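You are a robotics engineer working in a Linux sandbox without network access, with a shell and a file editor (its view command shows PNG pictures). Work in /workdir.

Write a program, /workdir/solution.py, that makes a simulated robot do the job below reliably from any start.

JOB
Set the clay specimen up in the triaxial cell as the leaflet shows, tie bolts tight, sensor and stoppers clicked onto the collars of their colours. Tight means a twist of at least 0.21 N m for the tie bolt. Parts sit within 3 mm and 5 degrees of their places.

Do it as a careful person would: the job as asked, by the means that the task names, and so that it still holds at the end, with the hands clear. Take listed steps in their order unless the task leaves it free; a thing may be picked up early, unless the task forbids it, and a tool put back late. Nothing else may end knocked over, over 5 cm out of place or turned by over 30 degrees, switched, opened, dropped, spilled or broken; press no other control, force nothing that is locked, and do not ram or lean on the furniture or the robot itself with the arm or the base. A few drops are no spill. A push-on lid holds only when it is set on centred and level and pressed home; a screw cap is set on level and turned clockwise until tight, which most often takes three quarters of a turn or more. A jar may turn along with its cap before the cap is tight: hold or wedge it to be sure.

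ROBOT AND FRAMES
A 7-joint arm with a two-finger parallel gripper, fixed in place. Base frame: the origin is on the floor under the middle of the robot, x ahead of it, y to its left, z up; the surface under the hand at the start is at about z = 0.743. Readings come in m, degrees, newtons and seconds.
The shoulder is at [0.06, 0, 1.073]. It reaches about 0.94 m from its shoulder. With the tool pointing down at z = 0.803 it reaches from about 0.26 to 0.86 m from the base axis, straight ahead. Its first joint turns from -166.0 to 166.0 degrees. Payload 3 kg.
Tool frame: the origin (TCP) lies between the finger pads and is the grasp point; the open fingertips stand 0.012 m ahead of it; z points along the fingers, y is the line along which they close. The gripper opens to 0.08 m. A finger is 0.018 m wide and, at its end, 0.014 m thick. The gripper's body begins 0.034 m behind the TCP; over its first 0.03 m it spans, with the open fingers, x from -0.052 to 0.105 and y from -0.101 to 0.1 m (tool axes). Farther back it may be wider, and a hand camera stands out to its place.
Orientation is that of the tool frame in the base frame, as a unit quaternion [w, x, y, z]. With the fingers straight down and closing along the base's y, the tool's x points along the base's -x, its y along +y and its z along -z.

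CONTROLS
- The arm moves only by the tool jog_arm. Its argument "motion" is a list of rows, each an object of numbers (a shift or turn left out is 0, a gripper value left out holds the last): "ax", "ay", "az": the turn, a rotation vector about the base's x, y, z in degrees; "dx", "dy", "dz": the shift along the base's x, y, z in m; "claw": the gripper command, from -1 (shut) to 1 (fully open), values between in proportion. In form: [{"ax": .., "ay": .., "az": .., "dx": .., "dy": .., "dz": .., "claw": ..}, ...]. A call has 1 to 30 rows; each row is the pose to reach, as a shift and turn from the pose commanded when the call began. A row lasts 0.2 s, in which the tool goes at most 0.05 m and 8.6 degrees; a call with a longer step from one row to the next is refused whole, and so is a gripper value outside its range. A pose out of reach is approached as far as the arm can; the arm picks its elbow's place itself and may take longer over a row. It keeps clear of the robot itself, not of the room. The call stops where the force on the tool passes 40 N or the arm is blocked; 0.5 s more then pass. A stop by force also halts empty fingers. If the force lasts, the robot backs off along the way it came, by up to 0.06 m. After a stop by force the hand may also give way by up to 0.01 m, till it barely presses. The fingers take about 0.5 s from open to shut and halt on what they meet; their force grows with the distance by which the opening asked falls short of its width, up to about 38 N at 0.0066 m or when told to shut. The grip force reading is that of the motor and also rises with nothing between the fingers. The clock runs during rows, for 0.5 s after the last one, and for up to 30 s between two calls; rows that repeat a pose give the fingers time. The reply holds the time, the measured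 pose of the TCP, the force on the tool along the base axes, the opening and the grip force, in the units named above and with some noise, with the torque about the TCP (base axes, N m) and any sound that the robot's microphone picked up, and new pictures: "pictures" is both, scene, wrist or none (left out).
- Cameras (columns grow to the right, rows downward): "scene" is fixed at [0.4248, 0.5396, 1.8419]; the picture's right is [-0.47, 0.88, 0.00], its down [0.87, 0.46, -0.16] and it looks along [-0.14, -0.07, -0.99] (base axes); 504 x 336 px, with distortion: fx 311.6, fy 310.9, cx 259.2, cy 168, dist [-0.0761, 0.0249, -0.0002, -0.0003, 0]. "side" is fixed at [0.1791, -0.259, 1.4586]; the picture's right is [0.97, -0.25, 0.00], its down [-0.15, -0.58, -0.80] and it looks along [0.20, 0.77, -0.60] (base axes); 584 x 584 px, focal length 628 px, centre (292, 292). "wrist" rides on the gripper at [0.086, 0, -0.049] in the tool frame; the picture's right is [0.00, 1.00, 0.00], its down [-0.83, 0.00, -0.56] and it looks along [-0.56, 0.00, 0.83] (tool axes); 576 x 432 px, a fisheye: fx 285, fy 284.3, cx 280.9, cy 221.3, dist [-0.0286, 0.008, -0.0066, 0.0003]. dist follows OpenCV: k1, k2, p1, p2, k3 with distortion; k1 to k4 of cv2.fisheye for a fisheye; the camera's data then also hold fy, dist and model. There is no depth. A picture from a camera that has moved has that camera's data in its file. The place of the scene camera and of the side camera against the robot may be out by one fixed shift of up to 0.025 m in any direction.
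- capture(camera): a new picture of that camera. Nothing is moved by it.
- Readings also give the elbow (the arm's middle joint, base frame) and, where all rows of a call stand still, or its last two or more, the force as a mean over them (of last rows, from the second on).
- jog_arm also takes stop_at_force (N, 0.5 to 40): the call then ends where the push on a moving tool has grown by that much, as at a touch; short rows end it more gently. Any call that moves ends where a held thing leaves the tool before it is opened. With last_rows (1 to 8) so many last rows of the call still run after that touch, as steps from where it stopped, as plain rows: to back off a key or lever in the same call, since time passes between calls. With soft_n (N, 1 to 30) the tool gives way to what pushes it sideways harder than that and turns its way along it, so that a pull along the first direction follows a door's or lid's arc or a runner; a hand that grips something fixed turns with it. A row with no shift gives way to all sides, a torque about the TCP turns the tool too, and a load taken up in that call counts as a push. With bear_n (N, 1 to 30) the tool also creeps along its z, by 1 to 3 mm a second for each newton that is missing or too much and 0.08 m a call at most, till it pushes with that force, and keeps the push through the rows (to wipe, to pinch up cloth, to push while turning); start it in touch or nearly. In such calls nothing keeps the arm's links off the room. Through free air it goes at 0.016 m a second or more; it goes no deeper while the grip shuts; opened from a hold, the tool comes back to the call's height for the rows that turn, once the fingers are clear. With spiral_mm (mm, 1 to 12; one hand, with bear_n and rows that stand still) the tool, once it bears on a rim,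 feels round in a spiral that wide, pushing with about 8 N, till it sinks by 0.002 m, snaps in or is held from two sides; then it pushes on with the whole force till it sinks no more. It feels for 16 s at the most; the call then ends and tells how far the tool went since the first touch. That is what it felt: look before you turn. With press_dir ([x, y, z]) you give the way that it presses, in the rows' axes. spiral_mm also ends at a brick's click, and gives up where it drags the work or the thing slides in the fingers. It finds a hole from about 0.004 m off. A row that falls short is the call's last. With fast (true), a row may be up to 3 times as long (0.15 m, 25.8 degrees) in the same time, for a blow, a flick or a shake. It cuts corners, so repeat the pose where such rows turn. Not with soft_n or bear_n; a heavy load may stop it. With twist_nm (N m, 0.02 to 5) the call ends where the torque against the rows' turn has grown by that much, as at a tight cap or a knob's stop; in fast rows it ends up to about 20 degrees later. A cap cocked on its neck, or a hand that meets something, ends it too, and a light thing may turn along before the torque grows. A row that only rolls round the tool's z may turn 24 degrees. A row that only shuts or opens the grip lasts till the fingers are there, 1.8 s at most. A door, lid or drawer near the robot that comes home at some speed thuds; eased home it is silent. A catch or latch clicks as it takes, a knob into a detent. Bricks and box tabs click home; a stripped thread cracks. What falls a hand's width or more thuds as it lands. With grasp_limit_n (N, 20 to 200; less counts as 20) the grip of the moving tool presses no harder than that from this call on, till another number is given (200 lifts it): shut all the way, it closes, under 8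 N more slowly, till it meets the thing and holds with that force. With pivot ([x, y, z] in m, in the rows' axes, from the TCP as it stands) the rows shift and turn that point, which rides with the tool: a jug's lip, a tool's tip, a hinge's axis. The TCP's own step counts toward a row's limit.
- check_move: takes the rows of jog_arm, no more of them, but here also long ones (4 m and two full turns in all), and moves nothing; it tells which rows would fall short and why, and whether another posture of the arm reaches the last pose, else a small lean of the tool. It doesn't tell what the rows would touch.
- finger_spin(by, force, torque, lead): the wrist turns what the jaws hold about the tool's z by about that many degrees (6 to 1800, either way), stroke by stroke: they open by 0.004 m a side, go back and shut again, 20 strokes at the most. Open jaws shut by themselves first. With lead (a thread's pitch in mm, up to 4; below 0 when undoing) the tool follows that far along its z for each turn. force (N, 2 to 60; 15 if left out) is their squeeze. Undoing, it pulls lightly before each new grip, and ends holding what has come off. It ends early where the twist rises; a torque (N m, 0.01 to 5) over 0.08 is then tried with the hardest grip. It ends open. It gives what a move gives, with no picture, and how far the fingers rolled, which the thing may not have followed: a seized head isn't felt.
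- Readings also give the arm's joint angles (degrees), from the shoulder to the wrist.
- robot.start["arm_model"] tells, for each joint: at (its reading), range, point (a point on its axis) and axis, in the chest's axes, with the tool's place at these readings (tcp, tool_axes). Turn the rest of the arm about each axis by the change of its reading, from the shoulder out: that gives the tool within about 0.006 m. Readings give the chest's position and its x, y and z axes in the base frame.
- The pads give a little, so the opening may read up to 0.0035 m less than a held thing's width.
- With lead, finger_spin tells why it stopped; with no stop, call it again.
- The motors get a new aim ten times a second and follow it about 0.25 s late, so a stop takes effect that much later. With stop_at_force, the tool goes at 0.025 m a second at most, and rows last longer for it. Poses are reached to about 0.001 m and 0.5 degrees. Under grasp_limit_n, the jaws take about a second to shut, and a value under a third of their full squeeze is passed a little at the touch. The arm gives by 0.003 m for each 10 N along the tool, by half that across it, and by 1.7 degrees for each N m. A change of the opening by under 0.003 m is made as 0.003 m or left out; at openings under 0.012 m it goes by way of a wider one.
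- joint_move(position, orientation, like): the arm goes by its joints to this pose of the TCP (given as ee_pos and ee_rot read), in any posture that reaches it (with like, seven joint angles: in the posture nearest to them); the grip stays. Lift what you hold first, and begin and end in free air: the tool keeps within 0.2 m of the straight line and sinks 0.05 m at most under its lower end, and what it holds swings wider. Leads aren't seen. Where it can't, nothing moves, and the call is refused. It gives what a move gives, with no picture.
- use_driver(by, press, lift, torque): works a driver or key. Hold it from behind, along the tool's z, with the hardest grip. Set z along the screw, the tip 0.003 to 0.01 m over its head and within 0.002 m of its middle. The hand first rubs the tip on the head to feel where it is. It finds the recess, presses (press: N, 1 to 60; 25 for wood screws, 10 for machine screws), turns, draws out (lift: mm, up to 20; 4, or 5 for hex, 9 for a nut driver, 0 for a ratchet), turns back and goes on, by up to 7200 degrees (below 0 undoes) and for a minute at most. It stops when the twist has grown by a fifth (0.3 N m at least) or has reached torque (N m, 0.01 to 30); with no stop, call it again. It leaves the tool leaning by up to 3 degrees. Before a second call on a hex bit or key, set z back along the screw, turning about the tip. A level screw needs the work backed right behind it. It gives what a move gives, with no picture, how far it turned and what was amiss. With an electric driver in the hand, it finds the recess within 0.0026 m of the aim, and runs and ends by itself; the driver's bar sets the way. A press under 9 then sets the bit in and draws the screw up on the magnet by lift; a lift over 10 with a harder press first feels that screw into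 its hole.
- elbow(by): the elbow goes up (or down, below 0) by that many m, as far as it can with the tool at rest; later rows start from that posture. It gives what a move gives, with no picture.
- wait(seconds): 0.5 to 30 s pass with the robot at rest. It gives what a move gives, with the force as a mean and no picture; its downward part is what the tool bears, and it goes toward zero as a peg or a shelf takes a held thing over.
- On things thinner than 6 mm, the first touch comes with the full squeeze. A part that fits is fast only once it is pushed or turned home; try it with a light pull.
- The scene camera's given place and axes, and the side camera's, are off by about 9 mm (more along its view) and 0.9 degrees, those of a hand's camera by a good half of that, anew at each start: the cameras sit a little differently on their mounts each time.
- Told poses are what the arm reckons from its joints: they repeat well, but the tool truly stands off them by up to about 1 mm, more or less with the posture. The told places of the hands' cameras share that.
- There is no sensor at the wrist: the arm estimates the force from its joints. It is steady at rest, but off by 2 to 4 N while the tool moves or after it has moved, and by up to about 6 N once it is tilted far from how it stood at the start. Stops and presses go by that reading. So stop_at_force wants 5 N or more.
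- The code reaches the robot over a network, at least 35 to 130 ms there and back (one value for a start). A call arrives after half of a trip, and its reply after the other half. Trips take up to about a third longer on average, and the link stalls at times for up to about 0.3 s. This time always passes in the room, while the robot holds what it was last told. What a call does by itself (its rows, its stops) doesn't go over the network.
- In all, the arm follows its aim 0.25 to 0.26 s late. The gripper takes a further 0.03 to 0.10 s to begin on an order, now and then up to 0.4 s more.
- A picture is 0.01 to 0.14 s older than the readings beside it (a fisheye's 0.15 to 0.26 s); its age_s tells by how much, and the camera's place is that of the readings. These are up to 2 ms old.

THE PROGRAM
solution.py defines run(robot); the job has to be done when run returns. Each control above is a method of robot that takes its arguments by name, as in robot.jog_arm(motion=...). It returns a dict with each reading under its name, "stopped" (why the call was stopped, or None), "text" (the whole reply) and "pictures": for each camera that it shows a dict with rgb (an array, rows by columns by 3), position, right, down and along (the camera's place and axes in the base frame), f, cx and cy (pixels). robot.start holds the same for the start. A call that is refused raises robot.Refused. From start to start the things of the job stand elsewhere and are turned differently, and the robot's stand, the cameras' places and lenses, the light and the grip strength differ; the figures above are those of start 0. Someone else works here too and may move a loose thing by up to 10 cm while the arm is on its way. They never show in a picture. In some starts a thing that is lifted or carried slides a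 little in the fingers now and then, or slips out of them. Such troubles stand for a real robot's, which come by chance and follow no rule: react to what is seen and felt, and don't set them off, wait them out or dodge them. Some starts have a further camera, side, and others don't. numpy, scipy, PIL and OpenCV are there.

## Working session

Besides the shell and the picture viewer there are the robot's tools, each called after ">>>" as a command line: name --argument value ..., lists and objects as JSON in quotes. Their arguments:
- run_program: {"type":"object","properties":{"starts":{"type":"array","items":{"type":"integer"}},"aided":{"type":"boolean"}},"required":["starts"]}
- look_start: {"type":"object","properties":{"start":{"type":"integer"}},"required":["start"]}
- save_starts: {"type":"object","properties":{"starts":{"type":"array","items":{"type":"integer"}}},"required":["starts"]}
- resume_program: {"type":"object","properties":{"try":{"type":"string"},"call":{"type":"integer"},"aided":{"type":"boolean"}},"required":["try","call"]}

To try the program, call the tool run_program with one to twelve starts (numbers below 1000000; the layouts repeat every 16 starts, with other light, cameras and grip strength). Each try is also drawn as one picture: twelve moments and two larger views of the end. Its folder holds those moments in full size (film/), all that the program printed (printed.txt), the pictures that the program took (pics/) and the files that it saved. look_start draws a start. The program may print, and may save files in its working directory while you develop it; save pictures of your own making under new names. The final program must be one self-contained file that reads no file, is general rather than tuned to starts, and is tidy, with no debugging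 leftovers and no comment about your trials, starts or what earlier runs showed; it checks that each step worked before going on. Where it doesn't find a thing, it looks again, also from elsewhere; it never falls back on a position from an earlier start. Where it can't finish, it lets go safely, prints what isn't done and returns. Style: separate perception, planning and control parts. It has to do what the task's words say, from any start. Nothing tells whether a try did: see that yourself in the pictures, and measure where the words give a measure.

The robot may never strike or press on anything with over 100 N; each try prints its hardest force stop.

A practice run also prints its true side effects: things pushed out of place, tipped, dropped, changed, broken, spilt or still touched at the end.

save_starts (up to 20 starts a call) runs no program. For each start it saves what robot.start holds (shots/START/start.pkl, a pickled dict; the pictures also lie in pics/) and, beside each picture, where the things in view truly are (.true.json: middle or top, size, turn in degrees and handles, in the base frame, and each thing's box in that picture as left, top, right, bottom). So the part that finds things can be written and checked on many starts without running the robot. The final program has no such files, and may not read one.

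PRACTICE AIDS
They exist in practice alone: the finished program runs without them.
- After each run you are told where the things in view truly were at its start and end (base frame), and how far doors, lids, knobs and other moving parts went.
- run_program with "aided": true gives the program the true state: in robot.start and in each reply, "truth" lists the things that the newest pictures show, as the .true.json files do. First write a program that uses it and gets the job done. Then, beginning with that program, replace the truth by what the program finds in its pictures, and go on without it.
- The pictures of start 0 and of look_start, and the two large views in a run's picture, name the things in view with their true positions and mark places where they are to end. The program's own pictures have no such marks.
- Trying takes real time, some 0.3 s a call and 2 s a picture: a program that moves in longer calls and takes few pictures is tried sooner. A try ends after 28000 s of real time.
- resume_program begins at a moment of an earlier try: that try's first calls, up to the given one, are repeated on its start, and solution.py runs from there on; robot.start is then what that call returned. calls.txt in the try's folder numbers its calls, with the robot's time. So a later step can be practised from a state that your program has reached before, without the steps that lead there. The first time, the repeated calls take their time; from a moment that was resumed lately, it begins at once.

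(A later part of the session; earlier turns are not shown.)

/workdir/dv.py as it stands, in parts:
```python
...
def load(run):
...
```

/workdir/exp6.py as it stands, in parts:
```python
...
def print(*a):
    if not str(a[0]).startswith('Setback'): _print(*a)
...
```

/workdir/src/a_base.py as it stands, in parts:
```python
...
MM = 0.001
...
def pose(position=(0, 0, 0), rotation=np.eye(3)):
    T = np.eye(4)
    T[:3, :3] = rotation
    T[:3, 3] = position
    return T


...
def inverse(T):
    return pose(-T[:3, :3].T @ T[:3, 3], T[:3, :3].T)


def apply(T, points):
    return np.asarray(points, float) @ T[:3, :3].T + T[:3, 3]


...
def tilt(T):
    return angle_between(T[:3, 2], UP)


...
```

>>> run_program --starts '[110,94,117,99,119,120,121,122,123,124,125,126]' --aided true

```text
start 110: the program ran to its end; ended at 1928 s after 716 calls; force stops 0; side effects: none; picture: runs/047_start110/film.png
truly, at the start (base frame, m): porous disc middle [0.564, 0.463, 0.765], turned 55.0 degrees; clay specimen middle [0.337, 0.396, 0.777], turned -66.0 degrees; porous disc middle [0.626, 0.42, 0.765], turned 55.0 degrees; top platen middle [0.167, 0.563, 0.747], turned -4.0 degrees; cell wall middle [0.207, 0.847, 0.804], turned 55.0 degrees; cell head middle [0.076, 0.738, 0.76], turned 127.0 degrees; loading piston middle [0.284, 0.775, 0.784], turned 138.0 degrees; steel ball middle [0.683, 0.38, 0.772], turned 55.0 degrees; tie bolt middle [0.622, 0.502, 0.837], turned 55.0 degrees; tie bolt middle [0.671, 0.468, 0.837], turned 55.0 degrees; tie bolt middle [0.72, 0.434, 0.837], turned 55.0 degrees; blue stopper middle [0.358, 0.317, 0.75], turned 103.0 degrees; pressure sensor middle [0.534, 0.331, 0.75], turned 15.0 degrees; red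 stopper middle [0.448, 0.259, 0.75], turned 55.0 degrees
truly, at the end (base frame, m): porous disc middle [0.38, 0.6, 0.787], turned -110.0 degrees; clay specimen middle [0.379, 0.6, 0.829], turned -132.0 degrees; porous disc middle [0.379, 0.6, 0.87], turned -110.0 degrees; top platen middle [0.379, 0.6, 0.881], turned 96.0 degrees; cell wall middle [0.379, 0.6, 0.835], turned -117.0 degrees; cell head middle [0.38, 0.59, 0.917], turned -171.0 degrees; loading piston middle [0.379, 0.6, 0.933], turned 112.0 degrees; steel ball middle [0.38, 0.6, 0.984], turned 112.0 degrees; tie bolt middle [0.426, 0.639, 0.846], turned -128.0 degrees; tie bolt middle [0.321, 0.621, 0.846], turned -129.0 degrees; tie bolt middle [0.389, 0.539, 0.846], turned 133.0 degrees; blue stopper middle [0.268, 0.573, 0.79], turned -126.0 degrees; pressure sensor middle [0.3, 0.534, 0.797], turned -95.0 degrees; red stopper middle [0.333, 0.496, 0.79], turned -65.0 degrees; cell base middle [0.362, 0.586, 0.762], turned -50.0 degrees
The cell is set up.
real 2249 cpu 195

start 94: the program ran to its end; ended at 2068 s after 760 calls; force stops 0; side effects: none; picture: runs/047_start94/film.png
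truly, at the start (base frame, m): porous disc middle [0.564, 0.463, 0.765], turned 55.0 degrees; clay specimen middle [0.337, 0.396, 0.777], turned -66.0 degrees; porous disc middle [0.626, 0.42, 0.765], turned 55.0 degrees; top platen middle [0.167, 0.563, 0.747], turned -4.0 degrees; cell wall middle [0.207, 0.847, 0.804], turned 55.0 degrees; cell head middle [0.076, 0.738, 0.76], turned 127.0 degrees; loading piston middle [0.284, 0.775, 0.784], turned 138.0 degrees; steel ball middle [0.683, 0.38, 0.772], turned 55.0 degrees; tie bolt middle [0.622, 0.502, 0.837], turned 55.0 degrees; tie bolt middle [0.671, 0.468, 0.837], turned 55.0 degrees; tie bolt middle [0.72, 0.434, 0.837], turned 55.0 degrees; blue stopper middle [0.358, 0.317, 0.75], turned 103.0 degrees; pressure sensor middle [0.534, 0.331, 0.75], turned 15.0 degrees; red stopper middle [0.448, 0.259, 0.75], turned 55.0 degrees; cell base middle [0.362, 0.586, 0.762], turned -50.0 degrees; parts holder middle [0.65, 0.438, 0.762], turned -35.0 degrees
truly, at the end (base frame, m): porous disc middle [0.379, 0.6, 0.788], turned -110.0 degrees; clay specimen middle [0.379, 0.6, 0.829], turned 12.0 degrees; porous disc middle [0.378, 0.6, 0.87], turned -114.0 degrees; top platen middle [0.379, 0.601, 0.881], turned 84.0 degrees; cell wall middle [0.379, 0.599, 0.835], turned 49.0 degrees; cell head middle [0.37, 0.603, 0.917], turned 70.0 degrees; loading piston middle [0.379, 0.6, 0.933], turned 97.0 degrees; steel ball middle [0.38, 0.6, 0.984], turned 79.0 degrees; tie bolt middle [0.427, 0.639, 0.846], turned -99.0 degrees; tie bolt middle [0.321, 0.621, 0.846], turned -69.0 degrees; tie bolt middle [0.389, 0.538, 0.846], turned 75.0 degrees; blue stopper middle [0.268, 0.573, 0.79], turned -125.0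 degrees; pressure sensor middle [0.3, 0.534, 0.797], turned -95.0 degrees; red stopper middle [0.332, 0.496, 0.79], turned -65.0 degrees; cell base middle [0.362, 0.586, 0.762], turned -50.0 degrees
Setback while trying to set the tie bolt 3 in: the pressure sensor had left its place.
Setback while trying to set the loading piston in: the loading piston slipped out of the fingers.
The cell is set up.
real 2582 cpu 290

start 117: the program ran to its end; ended at 2079 s after 821 calls; force stops 0; side effects: none; picture: runs/047_start117/film.png
truly, at the start (base frame, m): porous disc middle [0.45, 0.587, 0.763], turned 60.0 degrees; clay specimen middle [-0.117, 0.62, 0.775], turned -64.0 degrees; porous disc middle [0.515, 0.55, 0.763], turned 60.0 degrees; top platen middle [0.007, 0.563, 0.745], turned 133.0 degrees; cell wall middle [0.117, 0.748, 0.802], turned 145.0 degrees; cell head middle [-0.046, 0.772, 0.758], turned -50.0 degrees; loading piston middle [0.253, 0.366, 0.782], turned 62.0 degrees; steel ball middle [0.576, 0.515, 0.77], turned 60.0 degrees; tie bolt middle [0.504, 0.631, 0.836], turned 60.0 degrees; tie bolt middle [0.556, 0.601, 0.836], turned 60.0 degrees; tie bolt middle [0.608, 0.572, 0.836], turned 60.0 degrees; blue stopper middle [0.47, 0.344, 0.748], turned 55.0 degrees; pressure sensor middle [0.182, 0.475, 0.748], turned -158.0 degrees; red stopper middle [0.405, 0.484, 0.748], turned -100.0 degrees; cell base middle [0.222, 0.626, 0.76], turned -32.0 degrees; parts holder middle [0.538, 0.569, 0.76], turned -30.0 degrees
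truly, at the end (base frame, m): porous disc middle [0.234, 0.646, 0.786], turned -170.0 degrees; clay specimen middle [0.235, 0.645, 0.827], turned -22.0 degrees; porous disc middle [0.234, 0.645, 0.868], turned 91.0 degrees; top platen middle [0.234, 0.645, 0.879], turned -79.0 degrees; cell wall middle [0.233, 0.645, 0.833], turned 83.0 degrees; cell head middle [0.224, 0.645, 0.915], turned 88.0 degrees; loading piston middle [0.234, 0.645, 0.931], turned -15.0 degrees; steel ball middle [0.234, 0.645, 0.982], turned -130.0 degrees; tie bolt middle [0.267, 0.697, 0.844], turned 98.0 degrees; tie bolt middle [0.172, 0.647, 0.844], turned 152.0 degrees; tie bolt middle [0.263, 0.59, 0.844], turned 75.0 degrees; blue stopper middle [0.137, 0.585, 0.789], turned -122.0 degrees; pressure sensor middle [0.18, 0.558, 0.796], turned -89.0 degrees; red stopper middle [0.222, 0.531, 0.789], turned -35.0 degrees; cell base middle [0.222, 0.626, 0.76], turned -32.0 degrees
Setback while trying to set the cell wall in: the cell wall had left its place.
Setback while trying to set the tie bolt 2 in: the tie bolt 2 slipped out of the fingers.
The cell is set up.
real 2684 cpu 403

start 99: the program ran to its end; ended at 1860 s after 701 calls; force stops 0; side effects: none; picture: runs/047_start99/film.png
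truly, at the start (base frame, m): porous disc middle [0.565, 0.464, 0.771], turned 40.0 degrees; clay specimen middle [0.274, 0.433, 0.783], turned 114.0 degrees; porous disc middle [0.613, 0.407, 0.771], turned 40.0 degrees; top platen middle [0.203, 0.649, 0.753], turned -148.0 degrees; cell wall middle [0.265, 0.731, 0.81], turned -135.0 degrees; cell head middle [0.114, 0.84, 0.766], turned -143.0 degrees; loading piston middle [0.428, 0.413, 0.79], turned 75.0 degrees; steel ball middle [0.658, 0.353, 0.778], turned 40.0 degrees; tie bolt middle [0.631, 0.487, 0.844], turned 40.0 degrees; tie bolt middle [0.67, 0.441, 0.844], turned 40.0 degrees; tie bolt middle [0.708, 0.395, 0.844], turned 40.0 degrees; blue stopper middle [0.455, 0.342, 0.756], turned 55.0 degrees; pressure sensor middle [0.362, 0.311, 0.756], turned 167.0 degrees; red stopper middle [0.481, 0.204, 0.756], turned 83.0 degrees
truly, at the end (base frame, m): porous disc middle [0.377, 0.584, 0.794], turned 88.0 degrees; clay specimen middle [0.378, 0.583, 0.835], turned 127.0 degrees; porous disc middle [0.377, 0.582, 0.876], turned -104.0 degrees; top platen middle [0.376, 0.582, 0.887], turned 31.0 degrees; cell wall middle [0.377, 0.582, 0.841], turned -18.0 degrees; cell head middle [0.379, 0.573, 0.923], turned -167.0 degrees; loading piston middle [0.377, 0.583, 0.939], turned -3.0 degrees; steel ball middle [0.379, 0.583, 0.99], turned 63.0 degrees; tie bolt middle [0.422, 0.626, 0.852], turned -78.0 degrees; tie bolt middle [0.318, 0.601, 0.852], turned -92.0 degrees; tie bolt middle [0.391, 0.523, 0.852], turned 118.0 degrees; blue stopper middle [0.269, 0.549, 0.797], turned -106.0 degrees; pressure sensor middle [0.303, 0.513, 0.804], turned -91.0 degrees; red stopper middle [0.337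, 0.477, 0.797], turned -61.0 degrees; cell base middle [0.361, 0.568, 0.768], turned -46.0 degrees
The cell is set up.
real 2226 cpu 201

start 119: the program ran to its end; ended at 1974 s after 745 calls; force stops 0; side effects: none; picture: runs/047_start119/film.png
truly, at the start (base frame, m): porous disc middle [0.567, 0.302, 0.759], turned 37.0 degrees; clay specimen middle [0.208, 0.571, 0.772], turned 5.0 degrees; porous disc middle [0.613, 0.243, 0.759], turned 37.0 degrees; top platen middle [0.437, 0.287, 0.742], turned 47.0 degrees; cell wall middle [0.395, 0.682, 0.799], turned 123.0 degrees; cell head middle [0.237, 0.749, 0.755], turned 39.0 degrees; loading piston middle [0.806, 0.312, 0.778], turned 73.0 degrees; steel ball middle [0.655, 0.187, 0.766], turned 37.0 degrees; tie bolt middle [0.634, 0.322, 0.832], turned 37.0 degrees; tie bolt middle [0.671, 0.274, 0.832], turned 38.0 degrees; tie bolt middle [0.707, 0.227, 0.832], turned 37.0 degrees; blue stopper middle [0.294, 0.372, 0.745], turned 13.0 degrees; pressure sensor middle [0.474, 0.112, 0.745], turned -175.0 degrees; red stopper middle [0.444, 0.181, 0.745], turned -34.0 degrees; parts holder middle [0.641, 0.252, 0.756], turned -53.0 degrees
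truly, at the end (base frame, m): porous disc middle [0.447, 0.494, 0.782], turned -117.0 degrees; clay specimen middle [0.447, 0.495, 0.823], turned 86.0 degrees; porous disc middle [0.447, 0.495, 0.864], turned -115.0 degrees; top platen middle [0.447, 0.495, 0.875], turned -130.0 degrees; cell wall middle [0.447, 0.495, 0.83], turned -170.0 degrees; cell head middle [0.438, 0.499, 0.912], turned 63.0 degrees; loading piston middle [0.447, 0.495, 0.928], turned -138.0 degrees; steel ball middle [0.447, 0.495, 0.979], turned 16.0 degrees; tie bolt middle [0.499, 0.528, 0.841], turned 76.0 degrees; tie bolt middle [0.392, 0.523, 0.841], turned 142.0 degrees; tie bolt middle [0.449, 0.432, 0.841], turned 68.0 degrees; blue stopper middle [0.334, 0.481, 0.785], turned -148.0 degrees; pressure sensor middle [0.361, 0.439, 0.792], turned -109.0 degrees; red stopper middle [0.388, 0.397, 0.785], turned -72.0 degrees; cell base middle [0.428, 0.483, 0.757], turned -57.0 degrees
Setback while trying to set the top platen in: the top platen had left its place.
Setback while trying to set the tie bolt 2 in: the tie bolt 2 slipped out of the fingers.
The cell is set up.
real 2224 cpu 196

start 120: the program ran to its end; ended at 1879 s after 707 calls; force stops 0; side effects: none; picture: runs/047_start120/film.png
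truly, at the start (base frame, m): porous disc middle [0.58, 0.484, 0.762], turned 43.0 degrees; clay specimen middle [0.155, 0.564, 0.775], turned -145.0 degrees; porous disc middle [0.631, 0.428, 0.762], turned 43.0 degrees; top platen middle [0.109, 0.62, 0.745], turned 157.0 degrees; cell wall middle [0.233, 0.684, 0.802], turned -78.0 degrees; cell head middle [0.105, 0.83, 0.758], turned 17.0 degrees; loading piston middle [0.26, 0.467, 0.781], turned 43.0 degrees; steel ball middle [0.678, 0.377, 0.769], turned 43.0 degrees; tie bolt middle [0.645, 0.509, 0.835], turned 43.0 degrees; tie bolt middle [0.686, 0.465, 0.835], turned 43.0 degrees; tie bolt middle [0.726, 0.421, 0.835], turned 43.0 degrees; blue stopper middle [0.478, 0.238, 0.748], turned -6.0 degrees; pressure sensor middle [0.392, 0.294, 0.748], turned -169.0 degrees; red stopper middle [0.377, 0.418, 0.748], turned 95.0 degrees
truly, at the end (base frame, m): porous disc middle [0.372, 0.585, 0.785], turned -170.0 degrees; clay specimen middle [0.372, 0.585, 0.826], turned -63.0 degrees; porous disc middle [0.372, 0.586, 0.867], turned -111.0 degrees; top platen middle [0.372, 0.586, 0.878], turned -120.0 degrees; cell wall middle [0.372, 0.585, 0.833], turned -66.0 degrees; cell head middle [0.38, 0.591, 0.915], turned -50.0 degrees; loading piston middle [0.373, 0.585, 0.931], turned 158.0 degrees; steel ball middle [0.373, 0.586, 0.981], turned 29.0 degrees; tie bolt middle [0.42, 0.624, 0.844], turned 124.0 degrees; tie bolt middle [0.314, 0.606, 0.843], turned -2.0 degrees; tie bolt middle [0.383, 0.523, 0.843], turned 63.0 degrees; blue stopper middle [0.262, 0.558, 0.788], turned -125.0 degrees; pressure sensor middle [0.294, 0.519, 0.795], turned -95.0 degrees; red stopper middle [0.326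, 0.481, 0.788], turned -65.0 degrees; cell base middle [0.356, 0.571, 0.76], turned -51.0 degrees
The cell is set up.
real 2266 cpu 201

start 121: the program ran to its end; ended at 2135 s after 825 calls; force stops 0; side effects: none; picture: runs/047_start121/film.png
truly, at the start (base frame, m): porous disc middle [0.625, 0.519, 0.775], turned 20.0 degrees; clay specimen middle [0.322, 0.778, 0.788], turned -51.0 degrees; porous disc middle [0.651, 0.449, 0.775], turned 20.0 degrees; top platen middle [0.106, 0.636, 0.758], turned 151.0 degrees; cell wall middle [0.246, 0.691, 0.815], turned 43.0 degrees; cell head middle [0.153, 0.834, 0.771], turned -13.0 degrees; loading piston middle [0.545, 0.592, 0.794], turned 21.0 degrees; steel ball middle [0.676, 0.383, 0.782], turned 20.0 degrees; tie bolt middle [0.695, 0.518, 0.848], turned 20.0 degrees; tie bolt middle [0.716, 0.462, 0.848], turned 20.0 degrees; tie bolt middle [0.737, 0.406, 0.848], turned 20.0 degrees; blue stopper middle [0.443, 0.34, 0.761], turned -146.0 degrees; pressure sensor middle [0.614, 0.277, 0.761], turned -97.0 degrees; red stopper middle [0.214, 0.513, 0.761], turned 66.0 degrees
truly, at the end (base frame, m): porous disc middle [0.402, 0.618, 0.798], turned 142.0 degrees; clay specimen middle [0.401, 0.617, 0.839], turned 112.0 degrees; porous disc middle [0.402, 0.617, 0.88], turned -120.0 degrees; top platen middle [0.403, 0.617, 0.891], turned 3.0 degrees; cell wall middle [0.401, 0.617, 0.846], turned -123.0 degrees; cell head middle [0.409, 0.624, 0.928], turned -46.0 degrees; loading piston middle [0.402, 0.617, 0.944], turned -51.0 degrees; steel ball middle [0.402, 0.618, 0.994], turned 36.0 degrees; tie bolt middle [0.446, 0.66, 0.857], turned 14.0 degrees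; tie bolt middle [0.342, 0.634, 0.856], turned -44.0 degrees; tie bolt middle [0.417, 0.557, 0.856], turned 66.0 degrees; blue stopper middle [0.294, 0.581, 0.801], turned -105.0 degrees; pressure sensor middle [0.329, 0.546, 0.808], turned -102.0 degrees; red stopper middle [0.364, 0.51, 0.801], turned -64.0 degrees; cell base middle [0.386, 0.602, 0.773], turned -46.0 degrees
Setback while trying to set the tie bolt 3 in: the tie bolt 3 slipped out of the fingers.
The cell is set up.
real 2526 cpu 256

start 122: the program ran to its end; ended at 1947 s after 752 calls; force stops 0; side effects: none; picture: runs/047_start122/film.png
truly, at the start (base frame, m): porous disc middle [0.628, -0.214, 0.775], turned -29.0 degrees; clay specimen middle [0.586, 0.099, 0.788], turned 26.0 degrees; porous disc middle [0.592, -0.28, 0.775], turned -29.0 degrees; top platen middle [0.668, 0.233, 0.758], turned 82.0 degrees; cell wall middle [0.808, 0.135, 0.815], turned 78.0 degrees; cell head middle [0.873, 0.279, 0.771], turned -126.0 degrees; loading piston middle [0.502, -0.283, 0.794], turned 90.0 degrees; steel ball middle [0.558, -0.341, 0.782], turned -29.0 degrees; tie bolt middle [0.673, -0.268, 0.848], turned -29.0 degrees; tie bolt middle [0.643, -0.32, 0.848], turned -29.0 degrees; tie bolt middle [0.615, -0.373, 0.848], turned -29.0 degrees; blue stopper middle [0.526, -0.204, 0.761], turned 174.0 degrees; pressure sensor middle [0.452, -0.111, 0.761], turned -78.0 degrees; red stopper middle [0.528, -0.048, 0.761], turned -169.0 degrees
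truly, at the end (base frame, m): porous disc middle [0.712, -0.07, 0.798], turned 178.0 degrees; clay specimen middle [0.712, -0.07, 0.839], turned -65.0 degrees; porous disc middle [0.712, -0.07, 0.88], turned 179.0 degrees; top platen middle [0.712, -0.07, 0.891], turned 171.0 degrees; cell wall middle [0.711, -0.07, 0.846], turned 32.0 degrees; cell head middle [0.711, -0.061, 0.928], turned 0.0 degrees; loading piston middle [0.711, -0.07, 0.944], turned -150.0 degrees; steel ball middle [0.711, -0.071, 0.995], turned 111.0 degrees; tie bolt middle [0.765, -0.102, 0.857], turned 4.0 degrees; tie bolt middle [0.711, -0.008, 0.857], turned 35.0 degrees; tie bolt middle [0.657, -0.101, 0.857], turned -4.0 degrees; blue stopper middle [0.648, 0.024, 0.801], turned 148.0 degrees; pressure sensor middle [0.623, -0.019, 0.808], turned -166.0 degrees; red stopper middle [0.598, -0.062, 0.801], turned -146.0 degrees; cell base middle [0.693, -0.059, 0.773], turned -120.0 degrees
Setback while trying to set the blue stopper in: the blue stopper had left its place.
The cell is set up.
real 2252 cpu 215

start 123: the program ran to its end; ended at 2013 s after 767 calls; force stops 0; side effects: none; picture: runs/047_start123/film.png
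truly, at the start (base frame, m): porous disc middle [0.591, 0.361, 0.755], turned 28.0 degrees; clay specimen middle [0.242, 0.497, 0.768], turned 13.0 degrees; porous disc middle [0.626, 0.295, 0.755], turned 28.0 degrees; top platen middle [0.264, 0.623, 0.738], turned -159.0 degrees; cell wall middle [0.381, 0.687, 0.795], turned 26.0 degrees; cell head middle [0.22, 0.798, 0.751], turned -81.0 degrees; loading piston middle [0.455, 0.358, 0.775], turned -88.0 degrees; steel ball middle [0.659, 0.234, 0.762], turned 28.0 degrees; tie bolt middle [0.66, 0.37, 0.828], turned 28.0 degrees; tie bolt middle [0.688, 0.317, 0.828], turned 28.0 degrees; tie bolt middle [0.716, 0.265, 0.828], turned 28.0 degrees; blue stopper middle [0.401, 0.34, 0.741], turned 24.0 degrees; pressure sensor middle [0.535, 0.203, 0.741], turned 113.0 degrees; red stopper middle [0.533, 0.105, 0.741], turned 29.0 degrees
truly, at the end (base frame, m): porous disc middle [0.452, 0.515, 0.778], turned 46.0 degrees; clay specimen middle [0.451, 0.513, 0.819], turned 29.0 degrees; porous disc middle [0.45, 0.513, 0.86], turned -134.0 degrees; top platen middle [0.45, 0.514, 0.872], turned -68.0 degrees; cell wall middle [0.451, 0.514, 0.826], turned 58.0 degrees; cell head middle [0.442, 0.519, 0.908], turned 60.0 degrees; loading piston middle [0.451, 0.514, 0.924], turned 48.0 degrees; steel ball middle [0.452, 0.515, 0.975], turned 77.0 degrees; tie bolt middle [0.504, 0.546, 0.837], turned 42.0 degrees; tie bolt middle [0.397, 0.545, 0.837], turned 80.0 degrees; tie bolt middle [0.452, 0.452, 0.837], turned 54.0 degrees; blue stopper middle [0.338, 0.506, 0.781], turned -135.0 degrees; pressure sensor middle [0.363, 0.463, 0.788], turned -93.0 degrees; red stopper middle [0.389, 0.42, 0.781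], turned -74.0 degrees; cell base middle [0.433, 0.504, 0.753], turned -60.0 degrees
The cell is set up.
real 2334 cpu 218

start 124: the program ran to its end; ended at 2141 s after 794 calls; force stops 0; side effects: none; picture: runs/047_start124/film.png
truly, at the start (base frame, m): porous disc middle [0.367, 0.346, 0.771], turned 78.0 degrees; clay specimen middle [-0.1, 0.535, 0.784], turned -118.0 degrees; porous disc middle [0.44, 0.331, 0.771], turned 78.0 degrees; top platen middle [0.037, 0.712, 0.754], turned -117.0 degrees; cell wall middle [0.016, 0.57, 0.811], turned 64.0 degrees; cell head middle [-0.153, 0.701, 0.767], turned 85.0 degrees; loading piston middle [0.304, 0.493, 0.79], turned -42.0 degrees; steel ball middle [0.509, 0.316, 0.778], turned 78.0 degrees; tie bolt middle [0.405, 0.404, 0.844], turned 78.0 degrees; tie bolt middle [0.464, 0.392, 0.844], turned 78.0 degrees; tie bolt middle [0.522, 0.38, 0.844], turned 78.0 degrees; blue stopper middle [0.26, 0.428, 0.757], turned -75.0 degrees; pressure sensor middle [0.43, 0.572, 0.757], turned 171.0 degrees; red stopper middle [0.061, 0.438, 0.757], turned 116.0 degrees; parts holder middle [0.456, 0.356, 0.768], turned -12.0 degrees
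truly, at the end (base frame, m): porous disc middle [0.193, 0.56, 0.794], turned -137.0 degrees; clay specimen middle [0.192, 0.56, 0.835], turned -105.0 degrees; porous disc middle [0.193, 0.561, 0.876], turned 89.0 degrees; top platen middle [0.193, 0.56, 0.887], turned -117.0 degrees; cell wall middle [0.192, 0.56, 0.842], turned 16.0 degrees; cell head middle [0.197, 0.551, 0.924], turned -152.0 degrees; loading piston middle [0.193, 0.56, 0.94], turned -50.0 degrees; steel ball middle [0.192, 0.561, 0.991], turned 64.0 degrees; tie bolt middle [0.226, 0.612, 0.853], turned -123.0 degrees; tie bolt middle [0.131, 0.563, 0.853], turned 98.0 degrees; tie bolt middle [0.221, 0.505, 0.853], turned -138.0 degrees; blue stopper middle [0.096, 0.501, 0.797], turned -89.0 degrees; pressure sensor middle [0.138, 0.474, 0.804], turned -79.0 degrees; red stopper middle [0.18, 0.447, 0.797], turned -59.0 degrees; cell base middle [0.181, 0.542, 0.769], turned -32.0 degrees
Setback while trying to set the top platen in: the top platen slipped out of the fingers.
Setback while trying to check the cell: the arm was stopped: stopped in row 1: the held thing left the tool; the commanded pose is now the measured one.
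The cell is set up.
real 2435 cpu 242

start 125: the program ran to its end; ended at 2485 s after 903 calls; force stops 0; side effects: tx blue on the floor; picture: runs/047_start125/film.png
truly, at the start (base frame, m): porous disc middle [0.721, 0.114, 0.772], turned -11.0 degrees; clay specimen middle [0.403, 0.477, 0.784], turned -63.0 degrees; porous disc middle [0.707, 0.041, 0.772], turned -11.0 degrees; top platen middle [0.401, 0.568, 0.754], turned -79.0 degrees; cell wall middle [0.539, 0.507, 0.811], turned 36.0 degrees; cell head middle [0.52, 0.697, 0.767], turned -13.0 degrees; loading piston middle [0.691, 0.503, 0.791], turned -130.0 degrees; steel ball middle [0.695, -0.028, 0.779], turned -11.0 degrees; tie bolt middle [0.781, 0.078, 0.845], turned -11.0 degrees; tie bolt middle [0.77, 0.018, 0.845], turned -11.0 degrees; tie bolt middle [0.759, -0.04, 0.845], turned -11.0 degrees; blue stopper middle [0.577, 0.201, 0.757], turned -140.0 degrees; pressure sensor middle [0.533, 0.018, 0.757], turned -92.0 degrees; red stopper middle [0.571, -0.114, 0.757], turned 111.0 degrees; cell base middle [0.599, 0.315, 0.769], turned -86.0 degrees
truly, at the end (base frame, m): porous disc middle [0.62, 0.317, 0.795], turned 95.0 degrees; clay specimen middle [0.619, 0.316, 0.836], turned 120.0 degrees; porous disc middle [0.618, 0.316, 0.877], turned -146.0 degrees; top platen middle [0.619, 0.316, 0.888], turned 32.0 degrees; cell wall middle [0.62, 0.316, 0.842], turned 25.0 degrees; cell head middle [0.614, 0.323, 0.924], turned 34.0 degrees; loading piston middle [0.62, 0.316, 0.94], turned -133.0 degrees; steel ball middle [0.621, 0.316, 0.991], turned 14.0 degrees; tie bolt middle [0.682, 0.32, 0.853], turned 63.0 degrees; tie bolt middle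 [0.585, 0.368, 0.853], turned -127.0 degrees; tie bolt middle [0.592, 0.261, 0.853], turned 64.0 degrees; blue stopper middle [-0.496, 0.128, 0.018], turned 154.0 degrees; pressure sensor middle [0.533, 0.018, 0.757], turned -92.0 degrees; red stopper middle [0.571, -0.114, 0.757], turned 111.0 degrees; cell base middle [0.598, 0.315, 0.769], turned -86.0 degrees
Setback while trying to set the cell wall in: the cell wall slipped out of the fingers.
Setback while trying to set the loading piston in: the loading piston slipped out of the fingers.
Setback while trying to set the blue stopper in: the blue stopper slipped out of the fingers.
Setback while trying to check the cell: the blue stopper was not found.
Setback while trying to check the cell: the blue stopper was not found.
Setback while trying to check the cell: the blue stopper was not found.
Setback while trying to check the cell: the blue stopper was not found.
Setback while trying to check the cell: the blue stopper was not found.
Setback while trying to check the cell: the blue stopper was not found.
Setback while trying to check the cell: the blue stopper was not found.
Setback while trying to check the cell: the blue stopper was not found.
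Gave up: 8 tries to check the cell failed.
Not done: check the cell; set the blue stopper in; set the pressure sensor in; set the red stopper in.
real 3016 cpu 620

start 126: the program ran to its end; ended at 2090 s after 820 calls; force stops 0; side effects: none; picture: runs/047_start126/film.png
truly, at the start (base frame, m): porous disc middle [0.564, 0.463, 0.765], turned 55.0 degrees; clay specimen middle [0.337, 0.396, 0.777], turned -66.0 degrees; porous disc middle [0.626, 0.42, 0.765], turned 55.0 degrees; top platen middle [0.167, 0.563, 0.747], turned -4.0 degrees; cell wall middle [0.207, 0.847, 0.804], turned 55.0 degrees; cell head middle [0.076, 0.738, 0.76], turned 127.0 degrees; loading piston middle [0.284, 0.775, 0.784], turned 138.0 degrees; steel ball middle [0.683, 0.38, 0.772], turned 55.0 degrees; tie bolt middle [0.622, 0.502, 0.837], turned 55.0 degrees; tie bolt middle [0.671, 0.468, 0.837], turned 55.0 degrees; tie bolt middle [0.72, 0.434, 0.837], turned 55.0 degrees; blue stopper middle [0.358, 0.317, 0.75], turned 103.0 degrees; pressure sensor middle [0.534, 0.331, 0.75], turned 15.0 degrees; red stopper middle [0.448, 0.259, 0.75], turned 55.0 degrees; cell base middle [0.362, 0.586, 0.762], turned -50.0 degrees
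truly, at the end (base frame, m): porous disc middle [0.378, 0.599, 0.787], turned -109.0 degrees; clay specimen middle [0.378, 0.6, 0.829], turned 2.0 degrees; porous disc middle [0.378, 0.6, 0.87], turned -110.0 degrees; top platen middle [0.377, 0.601, 0.881], turned 97.0 degrees; cell wall middle [0.379, 0.6, 0.835], turned -116.0 degrees; cell head middle [0.38, 0.59, 0.917], turned -169.0 degrees; loading piston middle [0.379, 0.599, 0.933], turned -62.0 degrees; steel ball middle [0.378, 0.599, 0.984], turned 67.0 degrees; tie bolt middle [0.426, 0.64, 0.846], turned -128.0 degrees; tie bolt middle [0.32, 0.621, 0.846], turned 104.0 degrees; tie bolt middle [0.389, 0.539, 0.846], turned -156.0 degrees; blue stopper middle [0.268, 0.572, 0.79], turned -50.0 degrees; pressure sensor middle [0.3, 0.534, 0.797], turned -95.0 degrees; red stopper middle [0.333, 0.496, 0.79], turned -69.0 degrees; cell base middle [0.362, 0.586, 0.762], turned -50.0 degrees
Setback while trying to set the tie bolt 3 in: the tie bolt 3 slipped out of the fingers.
Setback while trying to set the blue stopper in: the blue stopper did not click on.
The cell is set up.
real 2763 cpu 411
```

```bash
cd /workdir && cat > /tmp/s1.py <<'E'
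exec(open('/tmp/ld.py').read())
def toolof(r):
    w,x,y,z=r['ee_rot']; return pose(r['ee_pos'],Rotation.from_quat([x,y,z,w]).as_matrix())
d,a,b,nm=sys.argv[1],int(sys.argv[2]),int(sys.argv[3]),sys.argv[4]
n=-1
with open(f'/workdir/runs/{d}/log.pkl','rb') as f:
    while n<b:
        k,kw,r=pickle.load(f)
        if k=='note':
            if r[0]=='step' and r[3][0]['things']['cell base'][0]: B=np.array(r[3][0]['things']['cell base'][0])
            if n>=a and r[0] in('pick','setback','set','park','down','click','search'): print('   ',r[0],r[1],r[3][:1])
            continue
        n+=1
        if n>=a and isinstance(r,dict):
            T=inverse(B)@toolof(r)
            print(n,k,r['time_s'],(T[:3,3]/MM).round(),'tilt',round(180-tilt(T)),r['finger_gap'],(r['stopped'] or '')[:40],r.get('heard') or '',[((apply(inverse(B),x['centre'])/MM).round(),x['tilt']) for x in r.get('truth') or [] if x['name']==nm])
E
python3 /tmp/s1.py 047_start125 611 636 'blue stopper'; python3 /tmp/s1.py 047_start124 157 170 'top platen'; sed -n 130,277p src/g_plan.py
```

```text
611 jog_arm 1724.9 [101. -99. 175.] tilt 0 0.08   [(array([113., -50.,  10.]), 90)]
    pick blue stopper ('Grasp(yaw=308.89968709515523, pitch=-20, hold=19.0, side=0, by_ends=True, shift=(0, 0, 0), roll=0.0, skew=0.0, cost=3.0)',)
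612 jog_arm 1726.6 [101. -99. 175.] tilt 0 0.0499   [(array([113., -50.,  10.]), 90)]
613 joint_move 1728.0 [101. -99. 200.] tilt 0 0.0499   [(array([113., -50.,  10.]), 90)]
614 joint_move 1729.2 [166. -81. 200.] tilt 20 0.0499   [(array([113., -50.,  10.]), 90)]
615 joint_move 1730.4 [152. -22. 147.] tilt 20 0.0499   [(array([113., -50.,  10.]), 90)]
616 jog_arm 1731.3 [152. -22. 148.] tilt 20 0.0499   [(array([113., -50.,  10.]), 90)]
617 jog_arm 1737.6 [114. -50.  16.] tilt 20 0.0499   [(array([113., -50.,  10.]), 90)]
618 jog_arm 1738.5 [114. -50.  16.] tilt 20 0.0499   [(array([113., -50.,  10.]), 90)]
619 jog_arm 1739.4 [113. -50.  16.] tilt 20 0.0496   [(array([113., -50.,  10.]), 90)]
620 jog_arm 1741.0 [112. -50.  16.] tilt 20 0.0375   [(array([111., -50.,  11.]), 90)]
621 jog_arm 1741.9 [112. -50.  16.] tilt 20 0.0375   [(array([111., -50.,  11.]), 90)]
622 jog_arm 1742.9 [112. -50.  30.] tilt 20 0.0375   [(array([112., -50.,  25.]), 90)]
623 jog_arm 1743.9 [112. -50.  30.] tilt 20 0.0375   [(array([112., -50.,  25.]), 90)]
    set blue stopper (None,)
    park blue stopper (array([0.436, 0.601, 0.758]),)
624 jog_arm 1748.5 [138. -52.  73.] tilt 20 0.0375   [(array([137., -51.,  68.]), 90)]
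625 joint_move 1756.1 [ 157. -120.  109.] tilt 20 0.0 the held thing left the tool; the comman  [(array([ 193., -239.,   11.]), 81)]
    setback set the blue stopper in ('the blue stopper slipped out of the fingers',)
626 jog_arm 1757.6 [ 157. -121.  157.] tilt 20 0.0  thud, thud, thud, thud [(array([   51., -1047.,  -684.]), 79)]
627 jog_arm 1759.4 [ 157. -121.  157.] tilt 20 0.0797  thud [(array([   88., -1175.,  -729.]), 90)]
628 joint_move 1763.5 [ 190. -108.  179.] tilt 5 0.0797   [(array([  117., -1125.,  -729.]), 90)]
629 jog_arm 1764.4 [ 190. -108.  179.] tilt 5 0.0797   [(array([  117., -1125.,  -729.]), 90)]
630 joint_move 1766.8 [ 183. -144.  179.] tilt 5 0.0797   [(array([  117., -1125.,  -729.]), 90)]
631 jog_arm 1767.7 [ 182. -144.  179.] tilt 5 0.0797   [(array([  117., -1125.,  -729.]), 90)]
632 joint_move 1770.1 [ 149. -156.  179.] tilt 5 0.0797   [(array([  117., -1125.,  -729.]), 90)]
633 jog_arm 1771.0 [ 149. -156.  179.] tilt 5 0.0797   [(array([  117., -1125.,  -729.]), 90)]
634 joint_move 1773.9 [ 120. -123.  200.] tilt 5 0.0797   [(array([  117., -1125.,  -729.]), 90)]
635 joint_move 1774.8 [ 119. -123.  179.] tilt 5 0.0797   [(array([  117., -1125.,  -729.]), 90)]
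636 jog_arm 1775.8 [ 119. -123.  179.] tilt 5 0.0797   [(array([  117., -1125.,  -729.]), 90)]
157 jog_arm 342.8 [-213.   44.   15.] tilt 0 0.0496   [(array([-213.,   45.,    8.]), 0)]
158 jog_arm 343.8 [-214.   44.   14.] tilt 0 0.0496   [(array([-213.,   45.,    8.]), 0)]
159 jog_arm 345.5 [-214.   44.   14.] tilt 0 0.0376   [(array([-214.,   46.,    8.]), 0)]
160 jog_arm 346.5 [-214.   44.   14.] tilt 0 0.0376   [(array([-214.,   46.,    8.]), 0)]
161 jog_arm 347.6 [-214.   44.   30.] tilt 0 0.0272   [(array([-214.,   44.,    8.]), 0)]
    setback set the top platen in ('the top platen slipped out of the fingers',)
162 jog_arm 348.2 [-214.   44.   31.] tilt 0 0.0 stopped in row 1: the held thing left th  [(array([-214.,   44.,    8.]), 0)]
    setback check the cell ('the arm was stopped: stopped in row 1: the held thing left the tool; the commanded pose is now the measured one',)
163 jog_arm 350.3 [-214.   44.  111.] tilt 0 0.0   [(array([-214.,   44.,    8.]), 0)]
164 jog_arm 352.1 [-214.   44.  111.] tilt 0 0.08   [(array([-214.,   44.,    8.]), 0)]
165 joint_move 356.9 [-185.   78.  193.] tilt 5 0.08   [(array([-214.,   44.,    8.]), 0)]
166 jog_arm 357.9 [-185.   78.  193.] tilt 5 0.08   [(array([-214.,   44.,    8.]), 0)]
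167 joint_move 360.8 [-174.   26.  193.] tilt 5 0.08   [(array([-214.,   44.,    8.]), 0)]
168 jog_arm 361.8 [-174.   26.  193.] tilt 5 0.08   [(array([-214.,   44.,    8.]), 0)]
169 joint_move 364.4 [-210.    1.  193.] tilt 5 0.08   [(array([-214.,   44.,    8.]), 0)]
170 jog_arm 365.4 [-210.    1.  193.] tilt 5 0.08   [(array([-214.,   44.,    8.]), 0)]
        body = self.gap(apply(tool, self.BODY))
        return body if joints is None else min(body, self.gap(*self.arm.links(joints)))

    def clearances(self, tool, joints):
        return np.array([self.body_clearance(tool, joints), self.finger_clearance(tool),
                         self.gap(apply(tool, self.load))])


@dataclass
class Stance:
    """A pose of the tool with the posture for it."""

    tool: np.ndarray
    joints: np.ndarray
    cost: float = 0.0  # how awkward it is


@dataclass
class Grasp:
    """How the hand is held to take a part: across it, at one side of its rim, or by its ends."""

    yaw: float
    pitch: float
    hold: float  # mm along the part's axis
    side: int = 0
    by_ends: bool = False
    shift: tuple = (0, 0, 0)  # mm: toward the yaw, sideways and up
    roll: float = 0.0  # a lean to the side
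    skew: float = 0.0  # a turn against the part, which is then pinched between the edges of the pads
    cost: float = 0.0

    def rotation(self, T):
        """The hand's rotation for a part at T; it is set square to one that does not stand upright."""
        R = hand_rotation(self.yaw, self.pitch)
        along = T[:3, 2] * (T[:3, 2] @ R[:, 1])
        square = aligning(R[:, 1], along if self.by_ends else R[:, 1] - along) @ R
        return turn(z=self.skew) @ square @ turn(x=self.roll)

    def slant(self, T):
        """How far the hand will lean when it holds the part upright."""
        return angle_between(self.rotation(T)[:, 2], -T[:3, 2])


class Planner:
    """Chooses grasps, viewpoints and the ways between them. It moves nothing."""

    def __init__(self, start, scene):
        self.arm, self.scene = Kinematics(start), scene
        self.variety = 0  # grows with each setback, so that a step is not tried the same way again
        self.dice = np.random.default_rng(0)

    def whim(self):
        return self.variety * self.dice.random()

    def room(self, gap, without=None, grip=None):
        """The room round the hand; with a grip, the part left out is the load."""
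        load = None if grip is None else apply(grip, without.shape.points)
        return Room(self.arm, self.scene.floor, self.scene.known(without), gap, load)

    def inward(self, tool):
        return -direction(self.arm.bearing(tool[:3, 3]))

    # ---- ways

    def way_out(self, stance, room):
        """The stance in free air at the end of a straight way from this one, or None."""
        first = room.clearances(stance.tool, stance.joints)
        if first.min() >= FREE:
            return stance
        back, inward = -stance.tool[:3, 2], self.inward(stance.tool)
        ways = [UP, back, UP + 0.5 * inward, UP + 2 * inward]
        ways += [UP + slope * direction(angle) for slope in (0.6, 0.2, 2) for angle in range(0, 360, 45)]
        for longest, way in itertools.product((0.065, 0.3) if room.loaded else (0.3,), unit(np.array(ways))):
            joints = stance.joints
            for length in np.arange(0.01, longest, 0.01):
                tool = shifted(stance.tool, length * way)
                joints = self.arm.follow(tool, joints)
                if joints is None:
                    break
                gaps = room.clearances(tool, joints)
                if (gaps < np.minimum(first, 5 * MM) - 0.7 * MM).any():
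                    break
                if gaps.min() >= FREE:
                    return Stance(tool, joints)
        return None

    def stopovers(self, stance):
        """The stance's posture, and postures over it: straight up, drawn in, or raised by the shoulder."""
        stops = [stance.joints]
        for height in self.scene.bench + np.array([0.08, 0.12, 0.16, 0.2, 0.28, 0.34, 0.39, 0.44, 0.52]):
            if height > stance.tool[2, 3]:
                tools = [shifted(at_height(stance.tool, height), pull * self.inward(stance.tool))
                         for pull in (0.0, 0.06, 0.12, 0.2)]
                stops += [joints for tool in tools for joints in self.arm.solve(tool, [stance.joints])][:3]
        return stops + [stance.joints - by * np.array([0, 1, 0, 0.2, 0, 0, 0]) for by in (12, 24, 36)]

    def leg(self, start, end):
        """The postures from one to another, a short swing apart. A load keeps to the straight line, over the bench."""
        postures = np.linspace(start, end, int(np.abs(end - start)[:6].max() / (30 if self.scene.held else 40)) + 2)
        turns, places = self.arm.forward(postures)[:2]
        if self.scene.held:
            for i, place in enumerate(np.linspace(places[0], places[-1], len(places))):
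                postures[i] = next(iter(self.arm.solve(pose(place, turns[i]), [postures[i]])), postures[i])
        return postures

    def leg_clearance(self, leg, room):
        """The least clearance on a leg; its first and last steps may be a little tighter."""
        postures = np.vstack([np.linspace(a, b, int(np.abs(b - a).max() / 2) + 3) for a, b in zip(leg, leg[1:])])
        off_mast = self.arm.mast_gap(postures)
        if off_mast.min() < min(off_mast[0], 0.17) - 0.03 or self.arm.margin(leg[-1]) < 0:
            return 0.0
        least = AMPLE
        for step in sorted(range(len(postures)), key=lambda step: step % 8):
            gap = room.clearances(self.arm.tool_pose(postures[step]), postures[step]).min()
            least = min(least, gap / (0.7 if min(step, len(postures) - 1 - step) < 4 else 1))
            if least < TIGHT:
                break
        return least

    def hazard(self, places, steps):
        """How badly a load may fare if it falls on a way: from a height, off the bench, or behind the cell."""
        points = np.linspace(places[:-1], places[1:], 9).reshape(-1, 3)
        behind = ramp(apply(inverse(self.scene.base.pose), points)[:, 1], -0.02, 0.05) * self.scene.held.rolls
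        return np.average(3 * points[:, 2] + 0.3 * self.scene.brink(points) ** 2 + 0.8 * behind,
                          weights=np.tile(steps + 1e-6, 9))

    def route(self, start, end, room):
        """The postures to swing through between two stances in free air."""
        def length(way):
            turns, places = self.arm.forward(np.array(way))[:2]
            steps = np.linalg.norm(np.diff(places, axis=0), axis=1)
            leans = sum(map(angle_between, turns[:-1, :, 2], turns[1:, :, 2]))
            return steps.sum() + leans / 100 + (self.hazard(places, steps) if room.loaded else 0.0)

        @functools.cache
        def clearance(a, b):
            return self.leg_clearance(self.leg(np.array(a), np.array(b)), room)

        ways = sorted(([start.joints, up, down, end.joints]
                       for up, down in itertools.product(self.stopovers(start), self.stopovers(end))), key=length)
        for wanted, way in itertools.product((FREE, TIGHT), ways):
            legs = [(a, b) for a, b in zip(way, way[1:]) if a is not b]
            if all(clearance(tuple(a), tuple(b)) >= wanted for a, b in legs[-1:] + legs[:-1]):
                return [joints for a, b in legs for joints in self.leg(a, b)[1:]]
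        raise Failure("there is no clear way for the hand")

    # ---- viewpoints
```

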